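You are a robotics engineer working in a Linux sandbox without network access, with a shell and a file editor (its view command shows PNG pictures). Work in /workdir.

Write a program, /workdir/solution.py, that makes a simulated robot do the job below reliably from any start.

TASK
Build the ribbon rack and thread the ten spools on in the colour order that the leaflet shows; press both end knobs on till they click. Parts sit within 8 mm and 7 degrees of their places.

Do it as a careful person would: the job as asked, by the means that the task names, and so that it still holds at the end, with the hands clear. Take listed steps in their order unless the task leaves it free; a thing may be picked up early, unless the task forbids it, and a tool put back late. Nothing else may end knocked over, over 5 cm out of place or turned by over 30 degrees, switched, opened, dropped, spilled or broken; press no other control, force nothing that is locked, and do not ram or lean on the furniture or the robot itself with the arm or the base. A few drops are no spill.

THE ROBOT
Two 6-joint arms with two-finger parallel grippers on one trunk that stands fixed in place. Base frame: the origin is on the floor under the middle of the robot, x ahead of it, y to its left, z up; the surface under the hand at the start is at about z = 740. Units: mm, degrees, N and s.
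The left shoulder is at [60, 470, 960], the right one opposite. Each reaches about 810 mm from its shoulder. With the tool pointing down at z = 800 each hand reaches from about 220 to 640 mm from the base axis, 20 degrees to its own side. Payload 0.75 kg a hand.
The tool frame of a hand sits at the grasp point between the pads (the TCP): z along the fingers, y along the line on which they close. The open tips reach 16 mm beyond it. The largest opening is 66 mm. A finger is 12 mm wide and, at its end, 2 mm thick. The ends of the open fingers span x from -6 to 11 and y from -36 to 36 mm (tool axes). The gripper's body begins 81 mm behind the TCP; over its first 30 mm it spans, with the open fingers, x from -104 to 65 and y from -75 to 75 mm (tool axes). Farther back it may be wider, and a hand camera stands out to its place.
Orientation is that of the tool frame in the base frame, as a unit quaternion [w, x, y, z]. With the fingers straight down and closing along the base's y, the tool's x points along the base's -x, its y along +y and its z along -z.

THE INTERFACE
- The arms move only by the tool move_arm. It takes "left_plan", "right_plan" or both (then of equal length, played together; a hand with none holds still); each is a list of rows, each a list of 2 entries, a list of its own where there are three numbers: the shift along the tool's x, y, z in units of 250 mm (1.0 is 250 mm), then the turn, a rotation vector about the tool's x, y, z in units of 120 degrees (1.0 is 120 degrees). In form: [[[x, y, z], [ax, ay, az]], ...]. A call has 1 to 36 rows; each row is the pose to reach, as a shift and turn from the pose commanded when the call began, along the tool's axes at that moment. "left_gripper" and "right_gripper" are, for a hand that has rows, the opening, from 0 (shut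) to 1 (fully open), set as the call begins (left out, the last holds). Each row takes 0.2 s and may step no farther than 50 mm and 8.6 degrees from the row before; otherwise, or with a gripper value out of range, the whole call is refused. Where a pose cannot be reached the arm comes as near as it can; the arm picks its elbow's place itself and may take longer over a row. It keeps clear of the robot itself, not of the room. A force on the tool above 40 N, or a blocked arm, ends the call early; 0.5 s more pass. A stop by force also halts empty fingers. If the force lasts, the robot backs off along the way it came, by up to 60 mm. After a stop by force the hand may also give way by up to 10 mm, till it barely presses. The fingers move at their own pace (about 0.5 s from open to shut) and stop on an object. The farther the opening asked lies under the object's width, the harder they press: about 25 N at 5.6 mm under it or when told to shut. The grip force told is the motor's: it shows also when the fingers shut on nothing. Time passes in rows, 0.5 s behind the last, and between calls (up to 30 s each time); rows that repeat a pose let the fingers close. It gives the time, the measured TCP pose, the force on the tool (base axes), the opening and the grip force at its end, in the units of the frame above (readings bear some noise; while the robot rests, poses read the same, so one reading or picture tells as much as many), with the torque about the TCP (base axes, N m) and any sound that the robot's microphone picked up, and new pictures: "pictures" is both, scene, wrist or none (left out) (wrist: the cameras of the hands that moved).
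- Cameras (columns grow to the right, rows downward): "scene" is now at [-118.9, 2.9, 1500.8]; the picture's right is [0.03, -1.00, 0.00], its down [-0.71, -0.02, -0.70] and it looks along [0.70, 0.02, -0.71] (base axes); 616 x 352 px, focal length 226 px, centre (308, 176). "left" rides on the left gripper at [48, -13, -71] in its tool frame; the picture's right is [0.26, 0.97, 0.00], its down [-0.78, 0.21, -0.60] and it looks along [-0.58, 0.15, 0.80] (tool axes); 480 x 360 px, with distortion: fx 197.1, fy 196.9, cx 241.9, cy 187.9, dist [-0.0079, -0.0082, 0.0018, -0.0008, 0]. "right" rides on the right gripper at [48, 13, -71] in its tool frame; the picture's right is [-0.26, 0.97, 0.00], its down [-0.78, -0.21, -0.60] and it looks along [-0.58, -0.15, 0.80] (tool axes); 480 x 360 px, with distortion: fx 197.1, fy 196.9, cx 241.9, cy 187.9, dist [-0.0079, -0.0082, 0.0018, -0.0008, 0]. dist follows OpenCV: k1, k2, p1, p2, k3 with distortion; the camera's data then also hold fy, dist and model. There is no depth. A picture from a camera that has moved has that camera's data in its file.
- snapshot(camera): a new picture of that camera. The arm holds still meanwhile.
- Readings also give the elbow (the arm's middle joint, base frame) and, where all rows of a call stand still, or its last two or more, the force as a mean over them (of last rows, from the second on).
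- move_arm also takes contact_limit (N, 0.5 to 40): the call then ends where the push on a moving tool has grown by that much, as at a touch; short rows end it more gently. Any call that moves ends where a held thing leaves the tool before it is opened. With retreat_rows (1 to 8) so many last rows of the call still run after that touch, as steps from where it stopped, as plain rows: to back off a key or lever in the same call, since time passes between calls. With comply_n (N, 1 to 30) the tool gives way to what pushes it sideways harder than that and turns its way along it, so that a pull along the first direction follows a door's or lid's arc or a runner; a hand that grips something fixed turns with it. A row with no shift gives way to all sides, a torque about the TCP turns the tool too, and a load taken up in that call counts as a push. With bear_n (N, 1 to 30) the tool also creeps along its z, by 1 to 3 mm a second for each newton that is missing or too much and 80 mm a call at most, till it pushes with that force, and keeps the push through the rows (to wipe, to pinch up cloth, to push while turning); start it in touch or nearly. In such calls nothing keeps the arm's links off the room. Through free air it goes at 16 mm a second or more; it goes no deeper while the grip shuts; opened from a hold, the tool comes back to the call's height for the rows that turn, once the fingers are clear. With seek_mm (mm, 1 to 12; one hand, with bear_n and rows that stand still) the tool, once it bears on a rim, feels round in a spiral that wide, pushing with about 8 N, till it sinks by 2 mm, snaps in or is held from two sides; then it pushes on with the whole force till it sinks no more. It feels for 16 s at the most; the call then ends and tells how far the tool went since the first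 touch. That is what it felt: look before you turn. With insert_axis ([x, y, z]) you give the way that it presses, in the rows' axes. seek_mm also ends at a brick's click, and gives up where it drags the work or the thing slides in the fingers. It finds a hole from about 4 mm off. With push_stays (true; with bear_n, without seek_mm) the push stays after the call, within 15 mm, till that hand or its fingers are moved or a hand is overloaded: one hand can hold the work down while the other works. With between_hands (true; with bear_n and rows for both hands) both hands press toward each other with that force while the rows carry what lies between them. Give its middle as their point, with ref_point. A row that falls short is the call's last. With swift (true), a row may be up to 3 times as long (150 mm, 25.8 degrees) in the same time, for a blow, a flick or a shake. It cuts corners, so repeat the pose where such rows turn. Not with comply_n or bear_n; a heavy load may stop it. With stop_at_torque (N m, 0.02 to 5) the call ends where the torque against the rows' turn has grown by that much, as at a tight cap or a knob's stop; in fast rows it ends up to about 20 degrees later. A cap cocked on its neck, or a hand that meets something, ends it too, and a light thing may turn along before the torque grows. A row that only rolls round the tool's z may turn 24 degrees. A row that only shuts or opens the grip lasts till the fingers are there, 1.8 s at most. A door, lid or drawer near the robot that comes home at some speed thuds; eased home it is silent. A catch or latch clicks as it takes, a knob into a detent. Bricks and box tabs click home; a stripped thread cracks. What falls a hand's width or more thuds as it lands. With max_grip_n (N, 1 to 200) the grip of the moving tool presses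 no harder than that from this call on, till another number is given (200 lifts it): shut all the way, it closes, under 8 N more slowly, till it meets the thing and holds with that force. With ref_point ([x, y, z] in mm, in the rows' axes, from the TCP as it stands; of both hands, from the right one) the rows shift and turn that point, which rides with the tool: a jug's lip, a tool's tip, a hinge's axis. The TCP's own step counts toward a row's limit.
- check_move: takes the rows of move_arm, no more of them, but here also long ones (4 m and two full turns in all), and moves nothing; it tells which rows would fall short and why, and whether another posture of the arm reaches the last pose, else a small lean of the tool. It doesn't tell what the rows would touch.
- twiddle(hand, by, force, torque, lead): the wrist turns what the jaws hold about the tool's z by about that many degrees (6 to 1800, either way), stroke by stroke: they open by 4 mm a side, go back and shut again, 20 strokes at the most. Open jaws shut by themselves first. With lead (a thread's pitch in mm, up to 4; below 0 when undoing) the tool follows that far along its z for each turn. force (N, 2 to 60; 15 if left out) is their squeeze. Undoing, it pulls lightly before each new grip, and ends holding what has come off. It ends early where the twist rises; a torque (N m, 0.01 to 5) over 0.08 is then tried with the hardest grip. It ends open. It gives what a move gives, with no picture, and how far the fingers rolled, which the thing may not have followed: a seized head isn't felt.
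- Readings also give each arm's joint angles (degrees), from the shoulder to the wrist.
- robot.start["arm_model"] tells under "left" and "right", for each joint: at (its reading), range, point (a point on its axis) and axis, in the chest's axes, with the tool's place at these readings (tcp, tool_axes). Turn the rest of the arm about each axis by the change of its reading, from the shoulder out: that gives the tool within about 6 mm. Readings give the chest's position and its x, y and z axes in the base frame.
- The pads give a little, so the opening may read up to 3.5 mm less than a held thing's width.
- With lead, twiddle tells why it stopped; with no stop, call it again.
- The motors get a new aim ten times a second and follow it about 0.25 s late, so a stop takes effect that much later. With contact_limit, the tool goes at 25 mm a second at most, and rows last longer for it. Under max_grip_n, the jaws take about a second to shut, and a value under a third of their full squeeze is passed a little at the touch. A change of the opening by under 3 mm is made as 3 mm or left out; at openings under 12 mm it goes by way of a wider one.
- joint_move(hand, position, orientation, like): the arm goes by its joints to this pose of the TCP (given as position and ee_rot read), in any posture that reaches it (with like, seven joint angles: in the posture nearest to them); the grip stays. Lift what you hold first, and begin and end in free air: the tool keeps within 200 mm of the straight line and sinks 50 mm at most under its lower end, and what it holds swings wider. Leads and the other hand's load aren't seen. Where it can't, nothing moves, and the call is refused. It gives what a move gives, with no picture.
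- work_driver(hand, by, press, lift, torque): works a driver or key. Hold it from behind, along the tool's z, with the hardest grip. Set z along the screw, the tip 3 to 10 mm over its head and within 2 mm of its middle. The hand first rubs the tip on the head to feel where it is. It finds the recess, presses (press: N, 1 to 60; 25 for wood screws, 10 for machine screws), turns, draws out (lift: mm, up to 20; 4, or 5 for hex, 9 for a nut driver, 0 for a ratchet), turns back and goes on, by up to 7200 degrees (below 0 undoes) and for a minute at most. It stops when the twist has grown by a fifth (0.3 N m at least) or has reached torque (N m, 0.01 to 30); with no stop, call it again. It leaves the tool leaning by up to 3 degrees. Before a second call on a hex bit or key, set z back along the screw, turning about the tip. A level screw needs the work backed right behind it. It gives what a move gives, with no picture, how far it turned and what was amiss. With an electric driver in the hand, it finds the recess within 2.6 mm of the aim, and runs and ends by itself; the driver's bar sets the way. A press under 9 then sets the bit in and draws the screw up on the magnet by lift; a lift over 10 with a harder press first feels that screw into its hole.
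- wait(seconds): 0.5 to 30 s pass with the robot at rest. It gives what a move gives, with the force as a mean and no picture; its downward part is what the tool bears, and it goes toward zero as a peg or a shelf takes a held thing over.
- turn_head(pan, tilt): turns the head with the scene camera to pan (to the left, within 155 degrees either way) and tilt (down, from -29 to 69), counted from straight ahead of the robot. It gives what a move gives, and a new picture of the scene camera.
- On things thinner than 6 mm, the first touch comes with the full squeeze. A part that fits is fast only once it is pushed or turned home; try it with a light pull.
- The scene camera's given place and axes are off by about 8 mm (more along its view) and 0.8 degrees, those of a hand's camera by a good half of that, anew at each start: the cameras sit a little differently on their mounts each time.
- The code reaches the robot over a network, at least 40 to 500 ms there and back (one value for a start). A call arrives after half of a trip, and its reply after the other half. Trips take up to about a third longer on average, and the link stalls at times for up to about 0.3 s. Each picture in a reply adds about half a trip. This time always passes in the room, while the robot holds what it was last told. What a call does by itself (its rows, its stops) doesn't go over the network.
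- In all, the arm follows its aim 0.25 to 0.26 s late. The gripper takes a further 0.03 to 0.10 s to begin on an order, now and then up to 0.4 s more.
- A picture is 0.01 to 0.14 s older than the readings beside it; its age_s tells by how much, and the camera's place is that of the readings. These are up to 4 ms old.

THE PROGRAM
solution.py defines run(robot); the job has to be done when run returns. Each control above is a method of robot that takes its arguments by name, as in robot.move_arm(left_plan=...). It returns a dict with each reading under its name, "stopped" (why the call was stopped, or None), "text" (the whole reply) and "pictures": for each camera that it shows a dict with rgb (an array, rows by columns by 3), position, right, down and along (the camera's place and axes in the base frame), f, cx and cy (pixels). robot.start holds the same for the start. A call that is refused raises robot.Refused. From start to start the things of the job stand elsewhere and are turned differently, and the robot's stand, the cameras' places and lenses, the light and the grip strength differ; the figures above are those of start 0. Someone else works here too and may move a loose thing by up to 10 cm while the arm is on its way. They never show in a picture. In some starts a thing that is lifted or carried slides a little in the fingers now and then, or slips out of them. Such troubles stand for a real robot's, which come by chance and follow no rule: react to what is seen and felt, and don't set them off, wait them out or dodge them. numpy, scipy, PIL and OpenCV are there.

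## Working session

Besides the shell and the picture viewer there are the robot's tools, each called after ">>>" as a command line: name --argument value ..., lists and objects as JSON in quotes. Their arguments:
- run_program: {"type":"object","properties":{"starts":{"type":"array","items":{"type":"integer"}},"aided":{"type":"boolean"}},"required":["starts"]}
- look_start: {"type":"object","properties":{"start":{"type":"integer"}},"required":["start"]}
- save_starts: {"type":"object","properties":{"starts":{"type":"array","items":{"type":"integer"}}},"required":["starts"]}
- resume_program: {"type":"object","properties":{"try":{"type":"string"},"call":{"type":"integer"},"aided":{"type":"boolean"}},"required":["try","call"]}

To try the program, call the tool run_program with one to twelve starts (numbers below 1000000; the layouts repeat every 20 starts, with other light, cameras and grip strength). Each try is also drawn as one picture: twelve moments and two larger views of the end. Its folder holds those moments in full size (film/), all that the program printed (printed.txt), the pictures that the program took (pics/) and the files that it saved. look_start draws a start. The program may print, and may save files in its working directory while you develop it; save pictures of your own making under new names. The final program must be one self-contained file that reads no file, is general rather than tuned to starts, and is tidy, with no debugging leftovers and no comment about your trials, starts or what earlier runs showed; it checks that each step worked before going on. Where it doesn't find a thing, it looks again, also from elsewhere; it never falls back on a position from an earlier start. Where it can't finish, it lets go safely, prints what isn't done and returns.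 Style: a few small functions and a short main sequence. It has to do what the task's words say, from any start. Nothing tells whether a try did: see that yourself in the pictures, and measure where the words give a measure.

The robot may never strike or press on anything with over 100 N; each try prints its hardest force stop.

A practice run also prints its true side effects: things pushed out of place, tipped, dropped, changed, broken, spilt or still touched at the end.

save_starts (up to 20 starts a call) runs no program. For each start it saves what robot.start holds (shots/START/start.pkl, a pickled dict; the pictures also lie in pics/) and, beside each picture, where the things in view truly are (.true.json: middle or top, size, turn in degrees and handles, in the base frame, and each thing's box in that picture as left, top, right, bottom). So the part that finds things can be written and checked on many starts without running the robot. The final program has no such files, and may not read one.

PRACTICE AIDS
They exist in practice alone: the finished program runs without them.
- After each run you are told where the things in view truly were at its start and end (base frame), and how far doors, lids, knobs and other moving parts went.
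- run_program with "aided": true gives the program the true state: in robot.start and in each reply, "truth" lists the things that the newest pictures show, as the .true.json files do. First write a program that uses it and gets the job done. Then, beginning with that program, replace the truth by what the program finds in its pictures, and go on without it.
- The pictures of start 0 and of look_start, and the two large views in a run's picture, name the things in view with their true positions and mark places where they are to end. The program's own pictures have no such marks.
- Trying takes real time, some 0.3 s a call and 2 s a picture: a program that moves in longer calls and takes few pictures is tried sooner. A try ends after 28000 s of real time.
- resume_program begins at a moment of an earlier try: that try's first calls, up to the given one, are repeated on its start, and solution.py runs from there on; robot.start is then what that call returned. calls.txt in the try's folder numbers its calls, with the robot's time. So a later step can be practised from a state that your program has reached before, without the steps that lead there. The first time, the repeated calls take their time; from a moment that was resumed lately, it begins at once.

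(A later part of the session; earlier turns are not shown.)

```bash
cd /workdir; sed -n 420,900p main.py
```

```text
    nearest = cast([], eye, rays)
    for k, body in enumerate(bodies):
        T = body.pose
        reach, paint, face = cast(body.shapes, (eye - T[:3, 3]) @ T[:3, :3], rays @ T[:3, :3])
        first = reach < nearest[0]
        for whole, part in zip(nearest, (reach, paint, face + 100 * k)):
            whole[first] = part[first]
    return nearest


# ---------------------------------------------------------------- pictures

def tint(rgb):
    """Colours as log(red / green), log(blue / green) and log brightness."""
    level = np.log(rgb + 6)
    return np.stack([level[..., 0] - level[..., 1], level[..., 2] - level[..., 1], level.mean(-1)], -1)


def likeness(tints, paint):
    """How well tints suit a paint, from 0 to 1. Darkness counts less, since it may be shade."""
    off = (tints - PAINT_MEAN[paint]) / PAINT_SPREAD[paint]
    off[..., 2] *= np.where(off[..., 2] < 0, .6, 1)
    return np.exp(-(off ** 2).sum(-1) / 3)


def camera_pose(shot):
    T = np.eye(4)
    T[:3, :3] = Rotation.from_matrix(np.transpose([shot["right"], shot["down"], shot["along"]])).as_matrix()
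    T[:3, 3] = shot["position"]
    return T


class Picture:
    """One picture with its lens and its colour cast."""
    STEP = 3

    def __init__(self, shot, camera):
        self.camera, self.rgb = camera, shot["rgb"].astype(np.float32)
        self.size = np.array(self.rgb.shape[1::-1])
        self.focal = np.array([shot["f"], shot.get("fy", shot["f"])])
        self.centre = np.array([shot["cx"], shot["cy"]]) - .5
        self.dist = np.array(shot.get("dist", np.zeros(5)), float)
        self.pose, self.casts = camera.pose, camera.casts
        tints = self.coarse()[1].reshape(-1, 3)
        bright = tints[tints[:, 2] > np.median(tints[:, 2]) - .3]
        self.cast = np.median(self.casts, axis=0) if self.casts else np.median(bright, axis=0) - (.02, -.02, .25)

    def project(self, points):
        """The pixels of world points; those behind the camera fall outside the picture."""
        seen = (points - self.pose[:3, 3]) @ self.pose[:3, :3]
        x, y = np.moveaxis(np.clip(seen[..., :2] / np.maximum(seen[..., 2:], 1e-6), -2, 2), -1, 0)
        k1, k2, p1, p2, k3 = self.dist
        r = np.minimum(x * x + y * y, 3)
        radial = 1 + r * (k1 + r * (k2 + r * k3))
        return self.centre + self.focal * np.stack([x * radial + 2 * p1 * x * y + p2 * (r + 2 * x * x),
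                                                    y * radial + 2 * p2 * x * y + p1 * (r + 2 * y * y)], -1)

    def inside(self, pixels, border=3):
        return ((pixels > border) & (pixels < self.size - 1 - border)).all(-1)

    def colours(self, pixels):
        if not pixels.size:
            return np.zeros(pixels.shape[:2] + (3,))
        return cv2.remap(self.rgb, pixels.astype(np.float32), None, cv2.INTER_LINEAR,
                         borderMode=cv2.BORDER_REPLICATE)

    def coarse(self):
        """A thinned grid of pixels: their rays in the world and their tints."""
        pixels = np.stack(np.meshgrid(*[np.arange(1., n, self.STEP) for n in self.size]), -1)
        flat = cv2.undistortPoints(((pixels - self.centre) / self.focal).reshape(-1, 1, 2), np.eye(3), self.dist)
        rays = unit(np.c_[flat[:, 0], np.ones(len(flat))]) @ self.pose[:3, :3].T
        return rays, tint(cv2.blur(self.rgb, (self.STEP, self.STEP))[1::self.STEP, 1::self.STEP])

    def balance(self, bodies):
        """Takes the cast from the mat, where enough of it shows. Its hue is the same in all of a camera's pictures."""
        rays, tints = self.coarse()
        paint = render(bodies, self.pose[:3, 3], rays[::7])[1]
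        mat = tints.reshape(-1, 3)[::7][paint == PAINT["mat"]]
        if len(mat) > 30:
            self.casts = self.camera.casts + [np.median(mat, axis=0) - PAINT_MEAN[PAINT["mat"]]]
            self.cast = np.r_[np.median(self.casts, axis=0)[:2], self.casts[-1][2]]


class Evidence:
    """What a picture says for poses of one body: colours that nothing else explains, and outlines."""

    def __init__(self, picture, body, others):
        self.picture, self.body, self.others, picture.pose = picture, body, others, picture.camera.pose
        rays, tints = picture.coarse()
        tints = tints - picture.cast
        depth, paint, _ = (a.reshape(tints.shape[:2]) for a in render(others, picture.pose[:3, 3], rays))
        explained = np.where(paint == PAINT["any"], .3, likeness(tints, paint))
        self.depth, self.gain = depth, np.zeros((len(PAINTS),) + depth.shape)
        for own in np.unique(body.skin[2]):
            self.gain[own] = cv2.GaussianBlur(likeness(tints, own) - explained, (0, 0), .6)
        smooth = cv2.GaussianBlur(np.log(picture.rgb + 20), (0, 0), .8)
        slope = cv2.Sobel(smooth, -1, 1, 0) + 1j * cv2.Sobel(smooth, -1, 0, 1)
        grain = (slope ** 2).sum(-1) / ((abs(slope) ** 2).sum(-1) + .05)
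        self.grain = cv2.GaussianBlur(grain.real, (0, 0), 1) + 1j * cv2.GaussianBlur(grain.imag, (0, 0), 1)

    def sample(self, points):
        """Pixels of points, their cells in the thinned grid, and whether they are in sight."""
        exact = self.picture.project(points)
        pixels = np.clip(exact, 0, self.picture.size - 2)
        cells = tuple(np.moveaxis((pixels[..., ::-1] + .5) // Picture.STEP, -1, 0).astype(int))
        near = norm(points - self.picture.pose[:3, 3], axis=-1) < self.depth[cells] + 10
        return pixels, cells, near & self.picture.inside(exact)

    def colour(self, poses, every=1):
        """The gain in colour and the area in sight, both as shares of the area that faces the camera."""
        points, normals, paints = (column[::every] for column in self.body.skin)
        points = placed(poses, points)
        area = np.maximum(np.sum((self.picture.pose[:3, 3] - points) @ poses[:, :3, :3] * normals, -1), 0)
        area /= area.sum(-1, keepdims=True) + 1e-9
        _, cells, seen = self.sample(points)
        return (area * seen * self.gain[(paints,) + cells]).sum(-1), (area * seen).sum(-1)

    def relief(self, poses):
        """How well the darker paints on each face of the body, such as a bore, lie on darker pixels."""
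        points, normals, paints = self.body.skin
        due, alike = PAINT_MEAN[paints, 2], normals @ normals.T > 0
        due = due - alike @ due / alike.sum(1)
        points = placed(poses, points)
        area = np.maximum(np.sum(unit(self.picture.pose[:3, 3] - points) @ poses[:, :3, :3] * normals, -1), 0)
        pixels, _, seen = self.sample(points)
        weights = area * due * (seen | (area * due == 0)).all(-1, keepdims=True) / area.sum(-1, keepdims=True)
        return (weights * (tint(self.picture.colours(pixels))[..., 2] - .2 * due)).sum(-1)

    def outline(self, poses, every=1):
        """How well the picture's edges run along those of the body, from -1 to 1."""
        eye = placed(inv(poses[0]), self.picture.pose[None, :3, 3])[0]
        points, tangents = edges_of(self.body.model, eye)
        some = np.linspace(0, len(points) - 1, 140 // every).astype(int)
        pixels, _, seen = self.sample(placed(poses, points[some]))
        run = unit(self.picture.project(placed(poses, points[some] + tangents[some] / 10)) - pixels) @ (1, 1j)
        grain = self.grain[tuple(np.moveaxis(pixels[..., ::-1] + .5, -1, 0).astype(int))]
        return (-(grain * run.conj() ** 2).real * seen).mean(-1)


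def merit(evidences, poses, every=1):
    """What several pictures say for each pose, by the part of the body that they show."""
    total, sight = 0, .7
    for evidence in evidences:
        gain, seen = evidence.colour(poses, every)
        total, sight = total + gain + evidence.outline(poses, every), sight + seen
    return total / sight


def sift(evidences, poses):
    """The best pose near some poses, by keeping ever fewer of them and shaking those."""
    for count, every, jitter in ((3000, 23, 4), (500, 7, 2.5), (120, 3, 1.5), (80, 1, 1), (60, 1, .5)):
        poses = poses[np.argsort(-merit(evidences, poses, every))[:count]]
        steps = RANDOM.normal(size=(3, count, 6)) * spread(jitter, (jitter / 5, jitter / 5, jitter))
        shaken = pose(poses[:, :3, 3] + steps[..., :3], steps[..., 3:]) @ pose(-poses[:, :3, 3]) @ poses
        poses = np.concatenate([poses, *shaken])
    return poses[merit(evidences, poses).argmax()]


def climb(score, cov, count=200, rounds=9):
    """The step that scores best within a Gaussian doubt, by the cross-entropy method."""
    values, vectors = np.linalg.eigh(cov)
    scale = vectors * np.sqrt(np.maximum(values, 0))
    mean, shape = np.zeros(len(cov)), 1.5 * np.eye(len(cov))
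    for _ in range(rounds):
        draws = RANDOM.multivariate_normal(mean, shape, count)
        best = draws[np.argsort(.002 * (draws ** 2).sum(1) - score(draws @ scale.T))[:count // 8]]
        mean, shape = best.mean(0), .8 * np.cov(best.T) + .2 * shape
    return scale @ mean


# ---------------------------------------------------------------- fitting edges

class Edges:
    """The samples of model edges that a picture should show, and the picture's edge beside each."""
    CREASED, WEIGHTS = [PAINT["white"], PAINT["wood"]], (2, 2, .35)

    def __init__(self, picture, bodies, wanted):
        self.picture, self.wanted, eye = picture, wanted, picture.pose[:3, 3]
        found = []
        for k, body in enumerate(wanted):
            T = body.pose
            points, tangents = edges_of(body.shapes, (eye - T[:3, 3]) @ T[:3, :3])
            found.append((np.full(len(points), k), points, placed(T, points), tangents @ T[:3, :3].T))
        owner, local, points, tangents = (np.concatenate(column) for column in zip(*found))
        rays = unit(points - eye)
        across = np.cross(rays, tangents)
        keep = picture.inside(picture.project(points), 5) & (norm(across, axis=1) > .12)
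        owner, local, points, rays, across = owner[keep], local[keep], points[keep], rays[keep], unit(across[keep])
        beside = unit(rays + np.array([-1.4, -.15, .15, 1.4])[:, None, None] * across / picture.focal[0])
< truncated lines 223-229 >
...T_MEAN[paint[3]]) * self.WEIGHTS, axis=1) > .15
        keep &= np.where(paint[0] == paint[3], (face[0] != face[3]) & np.isin(paint[0], self.CREASED),
                         contrast | (paint[0] * paint[3] == PAINT["any"]))
        self.outward = (np.sign(np.minimum(reach[3], 1e4) - np.minimum(reach[0], 1e4)) * (paint[0] != paint[3]))[keep]
        self.owner, self.local, self.paints = owner[keep], local[keep], paint[::3, keep, None]
        self.pixels = picture.project(points[keep])
        self.tolerance = np.maximum(.5 * picture.focal[0] / norm(points[keep] - eye, axis=1), 1)
        run = unit(picture.project(points[keep] + np.cross(across[keep], rays[keep]) / 10) - self.pixels)
        self.normals = run[:, ::-1] * (-1, 1)

    def match(self, reach):
        """Looks up to `reach` pixels to each side of each sample for an edge between the right colours."""
        offsets = np.arange(-21, 22) / 2
        line = self.pixels[:, None] + offsets[:, None] * self.normals[:, None]
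        run = self.normals[:, None, ::-1] * (1, -1)
        rgb = np.mean([self.picture.colours(line + k * run) for k in (-.8, 0, .8)], axis=0)
        tints, offsets = tint(rgb) - self.picture.cast, offsets[4:-4]
        steep = norm(rgb[:, 6:-2] - rgb[:, 2:-6], axis=2)
        before, after = self.paints
        change = tints[:, 8:] - tints[:, :-8]
        due = unit((PAINT_MEAN[after] - PAINT_MEAN[before]) * self.WEIGHTS)
        known = (before != after) & (before * after != 0)
        fit = np.where(known, np.maximum((unit(change * self.WEIGHTS) * due).sum(2), 0), 1)
        fit *= np.tanh(norm(change * (2, 2, 1), axis=2) / .4) * np.exp(-.5 * (offsets / reach[:, None]) ** 2)
        fit *= (.25 + likeness(tints[:, :-8], before)) * (.25 + likeness(tints[:, 8:], after))
        peaks = (steep[:, 1:-1] >= steep[:, :-2]) & (steep[:, 1:-1] > np.maximum(steep[:, 2:], 6))
        fit = fit[:, 1:-1] * peaks * (abs(offsets[1:-1]) <= reach[:, None])
        rows, best = np.arange(len(fit)), fit.argmax(1)
        left, top, right = (steep[rows, best + k] for k in range(3))
        shift = offsets[best + 1] + np.clip(.25 * (left - right) / np.minimum(left - 2 * top + right, -1e-6), -1, 1)
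        self.found = self.pixels + shift[:, None] * self.normals
        self.weights = np.where(fit[rows, best] > .08, np.minimum(fit[rows, best], 1), 0)

    def linear(self, k, body):
        """For one body's samples: which they are, their pixels per world twist, and how far off each lies."""
        own = np.flatnonzero(self.owner == k)
        points = placed(body.pose, self.local[own])
        pixels = self.picture.project(points + np.vstack([np.zeros(3), .01 * np.eye(3)])[:, None])
        slope = 100 * ((pixels[1:] - pixels[0]) * self.normals[own]).sum(-1).T
        return own, np.c_[slope, np.cross(points, slope)], ((self.found[own] - pixels[0]) * self.normals[own]).sum(1)


def polish(evidences, T):
    """Fits a lying body's pose to its edges in several pictures. Returns that pose and a score for it."""
    for reach in (3., 2., 1.5):
        body = Frame("candidate", None, T, evidences[0].body.model)
        information, pull, found = np.diag((.05, .05, 2, 2, 2, .02)), np.zeros(6), [False]
        for evidence in evidences:
            edges = Edges(evidence.picture, evidence.others + [body], [body])
            edges.match(np.full(len(edges.owner), reach))
            _, rows, miss = edges.linear(0, body)
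            rows = rows @ twists(pose(T[:3, 3]))
            weighted = rows.T * edges.weights / (1 + miss ** 2)
            information, pull = information + weighted @ rows, pull + weighted @ miss
            found += list((edges.weights > 0) & (abs(miss) < edges.tolerance))
        step = solve(information, pull)
        T = pose(T[:3, 3] + step[:3], step[3:]) @ pose(-T[:3, 3]) @ T
    return T, np.mean(found) + (merit(evidences, T[None]) + sum(e.relief(T[None]) for e in evidences))[0]


class Fit:
    """One update of the filter by one picture. `agreement` tells for each body how many of its edge
    samples were due in the picture and which share of them was found."""

    def __init__(self, belief, picture):
        self.belief, self.picture, self.before = belief, picture, belief.save()
        self.state = self.result = np.zeros(len(belief.cov))
        self.cov, self.searched = belief.cov.copy(), False
        self.agreement, self.colour, self.present, self.absent = {}, {}, set(), set()

    def move(self, state):
        self.belief.restore(self.before)
        self.belief.correct(state)
        self.state, self.picture.pose = state, self.picture.camera.pose

    def doubt(self, body):
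        """How many pixels the body may lie from where it is drawn."""
        points = placed(body.pose, body.skin[0][::5])
        points = points[self.picture.inside(self.picture.project(points), -20)]
        J = self.belief.jacobian(body) - self.belief.jacobian(self.picture.camera)
        moves = np.dstack([np.zeros((len(points), 1, 1)) + np.eye(3), np.cross(points[:, None], np.eye(3))])
        mm = np.sqrt(np.einsum("nij,jk,nik->n", moves, J @ self.cov @ J.T, moves))
        pixels = mm / norm(points - self.picture.pose[:3, 3], axis=1) * self.picture.focal[0]
        return np.median(pixels) if len(points) else 0

    def search(self, body):
        """Brings a body near its place in the picture, from wherever the doubt allows."""
        others = [other for other in self.belief.bodies() if not other.rides_on(body)]
        evidence = Evidence(self.picture, body, others)
        J = self.belief.relative(body, self.picture.camera)
        cov = J @ self.cov @ J.T
        step = climb(lambda steps: merit([evidence], body.pose @ stepped(steps)), cov)
        self.move(self.state + self.cov @ J.T @ solve(cov + 1e-6 * np.eye(6), step))

    def solve(self, edges, scale, ignored=()):
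        """One Gauss-Newton step toward the matched edges."""
        prior = self.belief.cov
        information, pull = np.zeros_like(prior), np.zeros(len(prior))
        camera = self.belief.jacobian(self.picture.camera)
        for k, body in enumerate(edges.wanted):
            own, rows, miss = edges.linear(k, body)
            weights = edges.weights[own] / (1 + (miss / scale[own]) ** 2) ** 1.5
            if body not in ignored:
                found = (weights > 0) & (abs(miss) < edges.tolerance[own])
                self.agreement[body] = len(own), found.sum() / max(len(own), 1)
            if len(own) > 5 and body not in ignored:
                weights *= 4 / (1 + weights.sum() / 50)
                J = self.belief.jacobian(body) - camera
                swell = weights * edges.outward[own]  # blur may widen or narrow the whole outline
                weighted = rows.T * weights - np.outer(rows.T @ swell, swell) / (swell @ edges.outward[own] + 10)
                information += J.T @ weighted @ rows @ J
                pull += J.T @ weighted @ miss
        cov = solve(np.eye(len(prior)) + prior @ information, prior)
        self.cov = (cov + cov.T) / 2
        self.move(self.cov @ (pull + information @ self.state))

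    def refine(self, wanted):
        """Fits some bodies by their edges. Those that the picture doesn't bear out are left as they were."""
        doubts = np.clip([2.5 * self.doubt(body) for body in wanted], 3, 8)
        for share in (1, .6, .3):
            edges = Edges(self.picture, self.belief.bodies(), wanted)
            reach = np.maximum(share * doubts, 2)[edges.owner]
            edges.match(reach)
            for sharpness in (2, 3, 4):
                self.solve(edges, reach / sharpness)
        self.solve(edges, reach / 3, [body for body in wanted if self.agreement[body][1] < .4])

    def run(self, kit, parts):
        """Works out the update and leaves the belief as it was."""
        self.searched = self.doubt(kit) > 4
        if self.searched:
            self.search(kit)
            self.picture.balance(self.belief.bodies())
            self.refine([kit, parts[0]])
        self.picture.balance(self.belief.bodies())
        for part in parts:
            if self.doubt(part) > 5:
                self.search(part)
        self.refine([kit] + parts)
        self.judge()
        self.result = self.state
        self.move(0 * self.state)
        return self

    def apply(self):
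        self.move(self.result)
        self.belief.cov = self.cov
        return self

    def tally(self, part):
        """How many samples were due, and how many were found, on a part and on all that rides on it."""
        return sum(np.array([count, count * share])
                   for body, (count, share) in self.agreement.items() if body.rides_on(part))

    def judge(self):
        """Sorts the bodies that should show clearly into those that are there and those that are not."""
        bodies = self.belief.bodies()
        rays, tints = self.picture.coarse()
        _, paint, face = render(bodies, self.picture.pose[:3, 3], rays)
        alike = likeness(tints.reshape(-1, 3) - self.picture.cast, paint)
        for body, (count, share) in self.agreement.items():
            cells = (face // 100 == bodies.index(body)) & (paint != PAINT["any"])
            if count >= 15 and cells.sum() >= 10:
                self.colour[body] = colour = alike[cells].mean()
                if share >= .4 and colour > .35:
                    self.present.add(body)
                elif share < .3 or colour < .25:
                    self.absent.add(body)


# ---------------------------------------------------------------- the arms

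UPPER_ARM, FOREARM, WRIST = np.array([59.55, 0, 299.95]), 300, 199.75
JOINT_AXES = np.array([Z, Y, Y, X, Y, X])
LINKS = [np.eye(4), np.eye(4), pose(UPPER_ARM, -90 * Y), np.eye(4), pose(FOREARM * X), np.eye(4)]
TOOL = pose(WRIST * X, 90 * Y)
LOWEST, HIGHEST = np.array([(-100, -50, 22, -168, 12, -168), (100, 69.5, 150, 168, 115, 168)])
LEVERS = np.array([9, 9, 6, 2.5, 3.5, 1.5])  # about how many mm a degree of each joint counts for
STIFFNESS = np.array([1.35, 4.5, 5, 1.1, 1.2, 1.2])  # N m a degree
FOREARM_SHAPES = [box("hand", (-50, 345), around(0, 45), around(0, 45), None)]
SIDES = "left", "right"
OPEN = 66


class Failure(Exception):
    """A step did not work out."""


def chain(angles):
    """The frames of the six joints and of the tool, seen from the shoulder."""
    frames, T = [], np.eye(4)
    for link, axis, turn in zip(LINKS, JOINT_AXES, np.moveaxis(angles, -1, 0)):
        T = T @ link @ turned(axis, turn)
        frames.append(T)
    return frames + [T @ TOOL]


def joint_angles(T):
    """The inverse of chain, elbow up and wrist bent forward. Too far a pose gets a straight elbow."""
    T = T @ inv(TOOL)
    x, y, z = np.moveaxis(T[..., :3, 3], -1, 0)
    upper, offset = norm(UPPER_ARM), np.arctan2(*UPPER_ARM[::2])
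    span = np.minimum(norm(T[..., :3, 3], axis=-1), upper + FOREARM - 1e-6)
    rise = np.arccos(np.clip((upper ** 2 + span ** 2 - FOREARM ** 2) / (2 * upper * span), -1, 1))
    bend = np.arccos(np.clip((span ** 2 - upper ** 2 - FOREARM ** 2) / (2 * upper * FOREARM), -1, 1))
    arm = np.degrees([np.arctan2(y, x), np.arctan2(np.hypot(x, y), z) - rise - offset, bend + offset])
    W = inv(turned(Z, arm[0]) @ turned(Y, arm[1] + arm[2] - 90)) @ T
    wrist = [np.arctan2(W[..., 1, 0], -W[..., 2, 0]), np.arccos(np.clip(W[..., 0, 0], -1, 1)),
             np.arctan2(W[..., 0, 1], W[..., 0, 2])]
    return np.moveaxis(np.concatenate([arm, np.degrees(wrist)]), 0, -1)


def strain(angles):
    """0 for an easy posture, growing toward the joints' limits and infinite beyond them."""
    room = np.minimum(angles - LOWEST, HIGHEST - angles)
    cost = np.maximum(1 - room / (10, 10, 27, 30, 22, 24), 0) ** 2 + 2 * np.maximum(1 - room / 2.5, 0) ** 2
    return np.where(room.min(-1) < 0, np.inf, cost.sum(-1))


def between(A, B, count):
    """Poses on the straight way from A to B, without A."""
    return A @ stepped(np.linspace(0, 1, count + 1)[1:, None] * gap(B, A))


def friction(angles, direction):
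    """How far each joint's command is expected to lie ahead of the joint, while it moves one way."""
    load = norm(chain(angles)[4][..., :2, 3], axis=-1, keepdims=True) / 400 - 1
    return ((0, -.95, -.4, 0, 0, 0) + load * (0, -.75, -.4, 0, 0, 0)
            + direction * ((.3, .65, .4, .15, .15, .22) + load * (.1, .75, .3, 0, 0, 0)))


class Joints(Frame):
    """The tool where the joints place it. The filter corrects the joints' zeros."""

    def __init__(self, name, parent):
        super().__init__(name, parent)
        self.angles, self.zeros = np.zeros((2, 6))

    def twists(self):
        frames = self.parent.pose @ self.frames
        return np.transpose([twists(T)[:, 3:] @ axis for T, axis in zip(frames, JOINT_AXES)])

    def correct(self, step):
        self.zeros = self.zeros + step
        self.frames = np.array(chain(self.angles + self.zeros))
        self.local = self.frames[-1]


class Arm:
    """One arm: its frames in the belief, and moves that make up for the friction of its joints."""
    PLAY = spread(.7, .25)

    def __init__(self, robot, side, belief):
        self.robot, self.side, self.belief = robot, side, belief
        model, chest = robot.start["arm_model"][side], np.array(robot.start["chest position"])
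        self.origin = pose(chest + model["point"][1])
        self.shoulder = belief.add(Frame(side + " shoulder", None, self.origin), spread(4, .3))
        self.joints = belief.add(Joints(side + " joints", self.shoulder), (1, 1, 1, 2.5, 3, 4))
        self.tool = belief.add(Frame(side + " hand", self.joints), self.PLAY)
        mount = inv(self.read_pose(robot.start)) @ camera_pose(robot.start["pictures"][side])
        self.camera = belief.add(Camera(side + " camera", self.tool, mount), spread(2, .45))
        self.other = self.held = self.dropped = self.width = None
        self.learned, self.direction, self.moved = np.zeros((3, 6)), np.zeros(6, int), np.zeros(6, bool)
        self.clicked, self.adrift = False, True
        self.read(robot.start)
        self.command = self.aim = self.angles

    @property
    def angles(self):
        return self.joints.angles

    def read_pose(self, reply):
        turn = Rotation.from_quat(np.roll(reply[self.side + "_ee_rot"], -1)).as_rotvec(degrees=True)
        return pose(reply[self.side + "_position"], turn)

    def read(self, reply):
        angles = joint_angles(inv(self.origin) @ self.read_pose(reply))
        keep = np.exp(-norm((angles - self.angles) * LEVERS) / 300 - .005)
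        self.tool.correct((keep - 1) * gap(self.tool.local, np.eye(4)))
        self.belief.loosen(self.tool, self.PLAY * np.sqrt(1 - keep ** 2), keep)
        self.joints.angles = angles
        self.joints.correct(0)
        self.opening, self.force = reply[self.side + "_opening"], np.array(reply[self.side + "_contact_force"])
        self.tool.shapes, self.shot = hand_shapes(round(self.opening)), reply["pictures"].get(self.side)

    def call(self, control, **arguments):
```

```bash
cd /workdir && sed -n 900,1400p main.py
```

```text
    def call(self, control, **arguments):
        try:
            reply = getattr(self.robot, control)(**arguments)
        except self.robot.Refused as refusal:
            raise Failure(f"the robot refused a move: {refusal}") from None
        for arm in (self, self.other):
            arm.read(reply)
            arm.clicked |= any(sound in str(reply.get("heard")) for sound in ("snap", "click"))
        return reply

    def holds(self, width):
        return width - 3.7 < self.opening < width + 1.6

    def angles_for(self, T):
        """The joint readings at which the tool truly stands at T."""
        return joint_angles(inv(self.shoulder.pose) @ T @ inv(self.tool.local)) - self.joints.zeros

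    def pose_at(self, angles):
        return self.shoulder.pose @ chain(angles + self.joints.zeros)[-1] @ self.tool.local

    def forearm(self):
        return Frame("forearm", self.shoulder, self.joints.frames[3], FOREARM_SHAPES)

    def synchronise(self):
        """Gives the supposed command outright, so that the commanded pose is known again."""
        if self.adrift:
            T = self.origin @ chain(self.command)[-1]
            self.call("joint_move", hand=self.side, position=T[:3, 3].tolist(),
                      orientation=np.roll(Rotation.from_matrix(T[:3, :3]).as_quat(), 1).tolist())
            self.adrift = False

    def commands(self, path):
        """The path with each joint's friction added, by the way in which that joint is moving."""
        lag, last, commands = self.command - self.angles, self.angles, []
        self.moved = np.zeros(6, bool)
        for angles in path:
            moving = abs(angles - last) * LEVERS > .45
            self.direction = np.where(moving, np.sign(angles - last), self.direction).astype(int)
            self.moved |= moving
            ahead = friction(angles, self.direction) + self.learned[self.direction, range(6)]
            lag, last = np.where(self.moved, ahead, lag), np.where(moving, angles, last)
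            commands.append(last + lag)
        return commands

    def rows(self, commands):
        """Joint commands as rows of a plan, which count from the present command."""
        steps = [gap(T, chain(self.command)[-1]) for T in chain(np.array(commands))[-1]]
        return {self.side + "_plan": [[(step[:3] / 250).tolist(), (step[3:] / 120).tolist()] for step in steps]}

    def done(self, reply, command):
        """Whether a call went to its end. If not, the robot now holds the measured posture against its weight."""
        complete = not reply["stopped"] and "out of reach" not in reply["text"]
        self.command = command if complete else self.angles + friction(self.angles, 0)
        self.adrift |= not complete
        return complete

    def send(self, commands, opening=None, look=False):
        """Plays joint commands, with more rows between them where the steps are long."""
        rows = [self.command]
        for command in commands:
            step = gap(chain(command)[-1], chain(rows[-1])[-1])
            rows += list(np.linspace(rows[-1], command, int(max(norm(step[:3]) / 46, norm(step[3:]) / 8)) + 2)[1:])
        options = {} if opening is None else {self.side + "_gripper": float(np.clip(opening / OPEN, 0, 1))}
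        for first in range(1, len(rows), 36):
            some = rows[first:first + 36]
            if look and first + 36 >= len(rows):
                options["pictures"] = "wrist"
            reply = self.call("move_arm", **self.rows(some), **options)
            complete = self.done(reply, some[-1])
            if self.held and (self.opening < self.width / 2 or "left the tool" in str(reply["stopped"])):
                self.dropped, self.held = self.held, None
                raise Failure(f"the {self.dropped.name} slipped out of the fingers")
            if not complete:
                return False
        return True

    def follow(self, path, free=True, **options):
        """Goes along postures. In free air, it learns the friction from where it ends."""
        self.aim = path[-1]
        arrived = self.send(self.commands(path), **options)
        if arrived and free:
            surprise = np.clip(self.aim - self.angles, -.7, .7) * self.moved
            self.learned[self.direction, range(6)] += (.4, .4, .4, .25, .25, .25) * surprise
        return arrived

    def settle(self, tolerance=1., point=np.zeros(3)):
        """Corrects what the last move left over, until a point of the tool's frame is where it should be."""
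        for _ in range(3):
            miss = gap(chain(self.angles)[-1] @ pose(point), chain(self.aim)[-1] @ pose(point))
            if max(norm(miss[:3]), 1.2 * norm(miss[3:])) < tolerance or not self.follow([self.aim]):
                break

    def standing(self, direction=0):
        """The command that keeps the present posture, with the joints about to move in some direction or in none."""
        self.direction[:], self.aim = 0, self.angles
        return self.angles + friction(self.angles, direction) + self.learned[1:].mean(0)

    def lean(self, force, point):
        """What the command needs on top, for a force that the tool exerts at a world point."""
        moves = self.joints.twists()
        return np.degrees(force @ (moves[:3] + np.cross(moves[3:].T, point).T)) / 1000 / STIFFNESS

    def press(self, force, point):
        lean = self.lean(force, point)
        self.send(np.linspace(self.command, self.standing(np.tanh(lean / .3)) + lean, 5)[[1, 2, 3, 4, 4, 4]])

    def pushes(self, way, forces):
        """The commands for some forces along a way, along which the tool is to move on a little."""
        ahead = self.angles_for(pose(1.5 * way) @ self.tool.pose) - self.angles
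        start = self.standing(np.tanh(ahead * LEVERS / .3)) + ahead - self.standing()
        forces = forces[..., None]
        return self.standing() + np.minimum(forces / 14, 1) * start + forces * self.lean(way, self.tool.pose[:3, 3])

    def relax(self):
        """Takes all push off the joints."""
        self.send(np.linspace(self.command, self.standing(), 5)[1:])

    def line(self, T, pace=25):
        """The postures of a straight move to T, at `pace` mm a row."""
        step = gap(T, self.tool.pose)
        return self.angles_for(between(self.tool.pose, T, int(max(norm(step[:3]), 4 * norm(step[3:])) / pace) + 1))

    def glide(self, postures, pace=40):
        """The postures of a move by the joints through some postures, eased at both ends."""
        corners = np.array([self.angles, *postures])
        way = np.r_[0, np.cumsum(norm(np.diff(corners, axis=0) * np.maximum(LEVERS, 4.5), axis=1) + 1e-6)]
        share = np.linspace(0, 1, int(1.3 * way[-1] / pace) + 2)[1:]
        along = way[-1] * (share - .1 * np.sin(2 * np.pi * share))
        return np.transpose([np.interp(along, way, joint) for joint in corners.T])


def together(commands):
    """Plays joint commands of both arms in one call."""
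    first, second = commands
    reply = first.call("move_arm", **first.rows(commands[first]), **second.rows(commands[second]))
    for arm in commands:
        arm.done(reply, commands[arm][-1])


# ---------------------------------------------------------------- parts and their grips

DOWN = turned(Y, 180)
HALF_TURNS = pose(turn=180 * np.array([0 * X, Z, X, Y]))
ROLLS = turned(Y, np.arange(0, 360, 15))
TIP = FINGER[0][0]


class Part(Frame):
    """A body with its ways to look the same, to lie on a flat top and to be gripped.
    A part whose place is not known has no shapes. Its `placers` are the hands that may fit it."""

    def __init__(self, name, parent, local, shapes, symmetries=(), rests=(0 * X,), grips=(), placers=SIDES):
        super().__init__(name, parent, local, shapes)
        self.placers = placers
        self.corners = np.vstack([shape.corners for shape in shapes])
        size = np.ptp(self.corners, axis=0)
        self.skin = skin(shapes, np.sqrt(size @ np.roll(size, 1) / 130))
        self.model, self.symmetries, self.rests = shapes, np.array(symmetries), rests
        self.grips, self.widths, self.costs = (np.array([grip[k] for grip in grips]) for k in range(3))

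    def correct(self, step):
        """A round part is never turned about its own axis, since no picture can tell that turn."""
        super().correct(step * (1, 1, 1, 1, len(self.symmetries) < len(ROLLS), 1))

    def middle(self):
        return placed(self.pose, self.skin[0]).mean(0)


def grip(place, heading, pitch, depth):
    """A tool pose from above, turned by `heading`, pitched about the line on which the fingers close,
    with the tips `depth` beyond a place."""
    return pose(place, heading * Z) @ DOWN @ turned(Y, pitch) @ pose((depth - TIP) * Z)


def drum_grips(y, width, headings, depths, lean=75):
    return [(grip(y * Y, heading, pitch, depth), width, (pitch / lean) ** 2 + (max(depths) - depth) / 10)
            for heading in headings for pitch in range(-lean, lean + 1, 15) for depth in depths]


def make_upright(kit):
    grips = [(grip((0, 0, 72), 0, pitch, 14), 42, (pitch / 40) ** 2) for pitch in range(-50, 51, 10)]
    return Part("upright", kit, pose(UPRIGHT_HOME), upright_shapes(), HALF_TURNS[:2], grips=grips)


def make_tie(kit):
    faces = [(grip((x, 0, z), 0, pitch, 0), 7.6, (pitch / 70) ** 2 + abs(x) / 50 + (z + 4) / 30)
             for x in (-28, -12, -6, 0, 6, 12, 28) for z in (-4, 5) for pitch in range(-60, 61, 10)]
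    edges = [(turned(X, 90) @ grip(x * X, 0, pitch, depth), 32, 2.5 - depth / 4 + (pitch / 40) ** 2)
             for x in (-30, 0, 30) for depth in (0, 2) for pitch in range(-45, 46, 15)]
    return Part("tie bar", kit, pose(TIE_HOME), tie_shapes(), HALF_TURNS, [0 * X, 90 * X], faces + edges)


def make_knob(kit, side):
    """The right hand fits it, since only the left one reaches a rod's head. Some grips are by its very end,
    for a hand at the limit of its reach."""
    sides = [side for y in (0, -3) for side in drum_grips(y, KNOB_WIDTH, (90, -90), (2, 4))]
    sides += [(grip(y * Y, sign * 90, -sign * pitch, 1), KNOB_WIDTH, .5 - y / 10)
              for y in (-3.5, -5.5) for sign in (1, -1) for pitch in (50, 55)]
    ends = [(grip(0 * X, heading, 0, depth), 2 * KNOB_HALF, .5 - depth / 20)
            for heading in (0, 180) for depth in (3, 7)]
    rolls, rests = turned(Y, np.arange(0, 360, 6)), [0 * X, 90 * X, -90 * X]
    return Part(side + " knob", kit, pose(KNOB_HOMES[side]), knob_shapes(), rolls, rests, sides + ends, ["right"])


def make_spool(kit, colour):
    symmetries = np.concatenate([ROLLS, HALF_TURNS[1] @ ROLLS])
    faces = [(grip(10 * Z, 0, 0, 4), SPOOL_WIDTH, 1)]
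    return Part(colour + " spool", kit, pose((*SPOOL_HOMES[colour], 23.4)), spool_shapes(colour), symmetries,
                [0 * X, 90 * X], drum_grips(0, 47, (90,), (3, 7, 13)) + faces)


class Rod(Part):
    """A rod with the spools and the knob that are meant for it. Its `hole` is the line along which it slides."""

    def __init__(self, kit, side, upright):
        grips = drum_grips(-42, 11, (-90,), (7, 11), 30)  # from here the hand's camera sees both ends
        super().__init__(side + " rod", kit, pose(ROD_HOMES[side]), rod_shapes(), ROLLS, [2.2 * X], grips)
        self.hole = Frame(side + " hole", upright, pose((HOLES[side], 0, HOLE_HEIGHT), ROD_DROOP * X))
        self.spools, self.knob = [make_spool(kit, colour) for colour in COLOUR_ORDER[side]], make_knob(kit, side)

    def sticking_out(self):
        """How far the head is from the upright."""
        return self.local[1, 3] - UPRIGHT_HALF

    def along(self, y):
        return (self.pose @ (0, y, 0, 1))[:3]


@functools.cache
def hand_points(opening):
    """Points all over the hand, closer together on the fingers."""
    shapes = hand_shapes(opening)
    pitches = [24] * 4 + [6, 14] * 2
    return np.vstack([points for shape, pitch in zip(shapes, pitches)
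                      for points in (shape.corners, skin([shape], pitch)[0])])


def clearance(bodies, poses, points, far=25):
    """For each pose: how near points that ride on it come to the bodies, up to `far`."""
    if len(poses) > 400:
        return np.concatenate([clearance(bodies, half, points, far) for half in np.array_split(poses, 2)])
    world = placed(poses, points).reshape(-1, 3)
    nearest = np.full(len(poses), float(far))
    for body in bodies:
        T = body.pose
        corners = placed(T, np.vstack([shape.corners for shape in body.shapes]))
        near = np.flatnonzero(world[:, 2] < corners[:, 2].max() + far)
        near = near[(abs(world[near, :2] - (corners.max(0) + corners.min(0))[:2] / 2)
                     < np.ptp(corners, axis=0)[:2] / 2 + far).all(1)]
        local = (world[near] - T[:3, 3]) @ T[:3, :3]
        for shape in body.shapes:
            close = ((local > shape.corners.min(0) - far) & (local < shape.corners.max(0) + far)).all(1)
            np.minimum.at(nearest, near[close] // len(points), shape.distance(local[close]))
    return nearest


def crowding(room):
    """The cost of passing something at this distance."""
    return np.where(room < .3, np.inf, 3 * np.maximum(1 - room / 9, 0) ** 2 + .3 * (1 - room / 25))


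# ---------------------------------------------------------------- the bench

FLAT = spread((1, 1, .02), (.02, .02, .4))  # the doubt about a thing that may have slid a little
SLIP = spread((4, .15, 4), (.3, 4, .3))  # the same about a thing that slid between the fingers
HOVER = 70
PARKED = np.array([0, -15, 105, 0, 85, 0.])
OVERVIEW = [(-100, -270, 0), (60, -250, 0), (-130, -60, 0), (-100, 150, 0), (60, 120, 0)]


def back(mm):
    return pose(-mm * Z)


def best(cost):
    if not np.isfinite(cost).any():
        raise Failure("no hand reaches there")
    return np.unravel_index(cost.argmin(), cost.shape) if cost.ndim > 1 else cost.argmin()


class Bench:
    """The robot, the kit and what is known about them."""

    def __init__(self, robot):
        self.robot, self.belief, self.pictures, self.pushed, self.done = robot, Belief(), [], False, set()
        self.head = self.belief.add(Camera("head camera", None), spread(0, 0))
        self.arms = [Arm(robot, side, self.belief) for side in SIDES]
        self.left, self.right = self.arms
        self.left.other, self.right.other = self.right, self.left
        self.kit = Part("kit", None, pose((0, 0, TABLE_HEIGHT + MAT_THICKNESS)), kit_shapes() + base_shapes())
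        self.belief.add(self.kit, spread(0, 0)).shapes = kit_shapes()
        self.base = Part("base", self.kit, np.eye(4), base_shapes())
        self.room = Frame("room", self.kit, shapes=room_shapes())
        self.rails = Frame("rails", self.kit, shapes=self.kit.shapes[1:])
        self.upright, self.tie = make_upright(self.kit), make_tie(self.kit)
        self.rods = [Rod(self.kit, side, self.upright) for side in HOLES]
        self.parts = [self.base, self.upright, self.tie]
        self.parts += [part for rod in self.rods for part in (rod, rod.knob, *rod.spools)]
        for part in self.parts:
            self.belief.add(part, spread(1, (1, .01, 1)))
        for rod in self.rods:
            self.belief.add(rod.hole, spread((.15, 0, .2), (.4, 0, .6)))
        self.belief.loosen(self.base, FLAT, keep=0)
        self.upright.shapes = self.tie.shapes = ()

    def at(self, *place):
        """A point of the kit's frame in the world."""
        return (self.kit.pose @ (*place, 1))[:3]

    # Seeing

    def jumps(self, camera):
        """The parts that may have moved at a stroke: each with how far and along which axes, the share of its
        edge samples under which that is to be suspected, and how many more a jump has to bring."""
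        held = [(arm.held, SLIP, arm.tool.pose, .72, 4) for arm in self.arms
                if arm.held and not (arm.held in self.rods and camera is arm.camera)]
        return held + [(self.base, 4 * FLAT, self.base.pose @ pose(-60 * Y), .72 if self.pushed else .35, 15)]

    def observe(self, shot, camera):
        """Updates the belief from a picture. Where a part fits it badly, a jump of that part is tried."""
        picture, parts = Picture(shot, camera), [part for part in self.parts if part.shapes]
        fit = Fit(self.belief, picture).run(self.kit, parts)
        if fit.searched:
            fits = [fit] + [Fit(self.belief, picture).run(self.kit, parts) for _ in range(3)]
            fit = max(fits, key=lambda fit: fit.tally(self.kit)[1])
        for part, doubt, axes, suspect, gain in self.jumps(camera):
            due, found = fit.tally(part)
            if due >= 3 * gain and found < suspect * due:
                before = self.belief.cov.copy()
                self.belief.loosen(part, doubt, axes=axes)
                trial = Fit(self.belief, picture).run(self.kit, parts)
                now_due, now_found = trial.tally(part)
                if now_found > max(found + gain, max(found / due + .15, .55) * now_due):
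                    fit = trial
                else:
                    self.belief.cov = before
        fit.apply()
        self.pushed &= self.base not in fit.present
        if self.kit in fit.present:
            camera.casts, from_kit = picture.casts, inv(self.kit.pose)
            picture.camera = Camera(camera.name, self.kit, from_kit @ picture.pose)
            picture.hands = [Frame("hand", self.kit, from_kit @ arm.tool.pose, arm.tool.shapes) for arm in self.arms]
            self.pictures = self.pictures[-4:] + [picture]
        return fit

    def look(self, arm):
        if not arm.shot:
            arm.send([arm.command], look=True)
        shot, arm.shot = arm.shot, None
        if arm.held and arm.held not in self.rods:
            self.belief.loosen(arm.held, SLIP / 12, axes=arm.tool.pose)
        return self.observe(shot, arm.camera)

    def find_kit(self):
        """Finds the mat with its base in a picture of the head's camera."""
        shot = self.robot.turn_head(pan=0, tilt=55)["pictures"]["scene"]
        self.belief.put(self.head, camera_pose(shot), spread((7, 7, 12), .8))
        evidence = Evidence(Picture(shot, self.head), self.kit, [arm.tool for arm in self.arms])
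        grid = combinations(range(350, 750, 20), range(-200, 500, 20), [self.kit.pose[2, 3]])
        poses = np.concatenate([pose(grid, yaw * Z) for yaw in (-12, 0, 12)])
        self.belief.put(self.kit, poses[evidence.colour(poses)[0].argmax()], spread((10, 10, 2), (.2, .2, 5)))
        return self.observe(shot, self.head)

    def view(self, arm, target, distance, unlike, room=20, subject=None):
        """Takes a picture of a point from about this far, along a line unlike some others, which it adds to them."""
        sight = unit(arm.camera.local[:3, :3] @ (0, -.25, 1))
        turns = combinations(range(0, 360, 20), range(-60, 51, 10), range(-40, 41, 20), (1, 1.35, 1.8))
        poses = turned(Z, turns[:, 0]) @ turned(Y, 180 + turns[:, 1]) @ turned(X, turns[:, 2])
        poses = pose(target) @ poses @ pose(-arm.camera.local[:3, 3] - distance * turns[:, 3:] * sight)
        lines, angles = poses[:, :3, :3] @ sight, arm.angles_for(poses)
        cost = (angle(lines, -Z) / 45) ** 2 + 2 * np.log(turns[:, 3]) + norm(angles - arm.angles, axis=1) / 250
        cost += sum(2 * np.exp(-(angle(lines, line) / 30) ** 2) for line in unlike)
        cost += 2 * (render(self.obstacles(arm, [subject]), target, -lines)[0] < distance)
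        few = np.argsort(cost + strain(angles))[:500]
        k = few[best(cost[few] + self.cost(arm, poses[few], OPEN, margin=room))]
        unlike.append(lines[k])
        self.travel(arm, angles[k], opening=None if arm.held else OPEN, look=True)
        return self.look(arm)

    def nearer(self, point):
        """The arm that is better placed to look at a point."""
        return min(self.arms, key=lambda arm: norm(arm.origin[:3, 3] - point) + 150 * bool(arm.held))

    def scan(self, spots):
        """Takes pictures of some points from well above whatever may stand there."""
        lines = []
        for spot in spots:
            arm = self.nearer(spot)
            self.park(arm.other)
            self.view(arm, spot, 300, lines, room=90)

    def sees(self, part, arm):
        """Whether a part shows where it is believed to be, in one of two close views."""
        lines = []
        return any(part in self.view(arm, part.middle(), 170, lines, subject=part).present for _ in range(2))

    def locate(self, part, middle, radius):
        """The likeliest pose of a part that lies near a point, and what the latest pictures say for it."""
        others = [body for body in [self.kit] + self.parts if body.shapes and not body.rides_on(part)]
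        evidences = [Evidence(picture, part, others + picture.hands) for picture in self.pictures]
        places = middle + RANDOM.uniform(-radius, radius, (4000 + 100 * radius, 3))
        kit = placed(inv(self.kit.pose), places)
        places[:, 2] = self.at(0, 0, 0)[2] - MAT_THICKNESS * ~within(kit, MAT)
        places[:, 2] += BASE_TOP * (self.base in others) * within(placed(inv(self.base.pose), places), BASE)
        found = []
        for rest in part.rests:
            lift = -placed(pose(turn=rest), part.corners)[:, 2].min()
            turns = np.outer(RANDOM.uniform(0, 360, len(places)), Z)
            T = sift(evidences, pose(places + lift * Z, turns) @ pose(turn=rest))
            found += [polish(evidences, pose(T[:3, 3], turn * Z) @ pose(-T[:3, 3]) @ T) for turn in range(0, 360, 90)]
        T = max(found, key=lambda item: item[1])[0]
        return T, merit(evidences, T[None])[0]

    def lose(self, part):
        """Notes that a part is no longer where it was."""
        part.shapes, self.pictures = (), []

    def examine(self, part, T):
        """Takes a closer look at a part that seems to lie at T, to tell how it lies. Tells whether it is there."""
        part.shapes = part.model
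        self.belief.put(part, T, spread(3, 3))
        arm, lines = self.nearer(part.middle()), [-Z]
        self.park(arm.other)
        if len(part.rests) > 1:
            for _ in range(3):
                self.view(arm, part.middle(), 180, lines, 30, part)
            self.belief.put(part, self.locate(part, part.pose[:3, 3], 15)[0], spread(2, 3))
        return self.sees(part, arm)

    def find(self, part):
        """Looks for a lost part around where it was, then all over the mat.
        A part of the rack that is found nowhere else is taken to be in the rack after all."""
        parent, local, middle = part.parent, part.local, np.r_[part.middle()[:2], self.at(0, 0, 10)[2]]
        self.belief.attach(part, self.kit)
        everywhere = [self.at(*spot) for spot in OVERVIEW]
        for spots, radius in (([] if self.pictures else [middle] * 2, 170), ([middle] * 3, 170), (everywhere, 450)):
            self.scan(spots)
            T, score = self.locate(part, middle, radius) if self.pictures else (None, 0)
            if score > .2 and self.examine(part, T):
                self.done.discard(part.name)
                return
            part.shapes = ()
        part.parent, part.shapes = parent, () if parent is self.kit else part.model
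        self.belief.put(part, parent.pose @ local, spread((.3, 3, .3), .3))
        raise Failure(f"the {part.name} is nowhere to be seen")

    def confirm(self, part):
        """Makes sure of where a part is. Tells whether that took no further move."""
        arm = next((arm for arm in self.arms if arm.shot), self.nearer(part.middle()))
        if part in self.look(arm).present:
            return True
        if part.parent is self.kit:
            self.belief.loosen(part, 4 * FLAT, axes=pose(part.middle()))
        else:
            self.belief.loosen(part, spread(12 * Y, 0))
        if part in self.look(arm).present:
            return True
        if not self.sees(part, arm):
            self.lose(part)
            raise Failure(f"the {part.name} is not where it should be")
        return False

    def touched(self):
        """Allows for the rack having been pushed a little."""
        self.pushed = True
        self.belief.loosen(self.base, FLAT, axes=self.base.pose @ pose(-60 * Y))
        self.belief.loosen(self.kit, FLAT / 4)
        if self.upright.parent is self.base:
            self.belief.loosen(self.upright, spread(0, .3 * X))
        if self.tie.parent is self.upright:
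            self.belief.loosen(self.tie, spread((.3, 1.5, .5), (1, .3, 1.5)))

    # Moving

    def obstacles(self, arm, ignore=()):
        bodies = [body for body in self.belief.bodies() if body not in (arm.tool, arm.held, *ignore)]
        return [self.room] + bodies + [arm.other.forearm()] * (arm.other.tool in bodies)

    def cost(self, arm, poses, opening=None, ignore=(), margin=0):
        """How bad each tool pose is for the joints and for the hand's room; infinite where it can't be."""
        cost = strain(arm.angles_for(poses))
        good = np.isfinite(cost)
        points = hand_points(round(arm.opening if opening is None else opening))
        cost[good] += crowding(clearance(self.obstacles(arm, ignore), poses[good], points, 25 + margin) - margin)
        return cost

    def travel(self, arm, goal, **options):
        """Moves to a posture by the joints, over whatever is in the way."""
        points = hand_points(round(max(arm.opening, options.get("opening") or 0)))
        if arm.held:
            points = np.vstack([points, placed(arm.held.local, arm.held.skin[0])])
        start, up = arm.angles, np.array([0, -1, 0, 0, 0, 0])
        routes = [[start + first * up, goal + last * up, goal]
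                  for first, last in itertools.product((0, 6, 14, 28), repeat=2)]
        routes += [[np.r_[end[0], PARKED[1:3], end[3:]] for end in (start, goal)] + [goal + 10 * up, goal]]
        costs = []
        for route in routes:
            path = arm.glide(route, 20)
            room = clearance(self.obstacles(arm), arm.pose_at(path), points)
            wanted, needed = (np.minimum(room[0] + rate * norm((path - start) * LEVERS, axis=1),
                                         room[-1] + rate * norm((path - goal) * LEVERS, axis=1)) for rate in (.3, .07))
```

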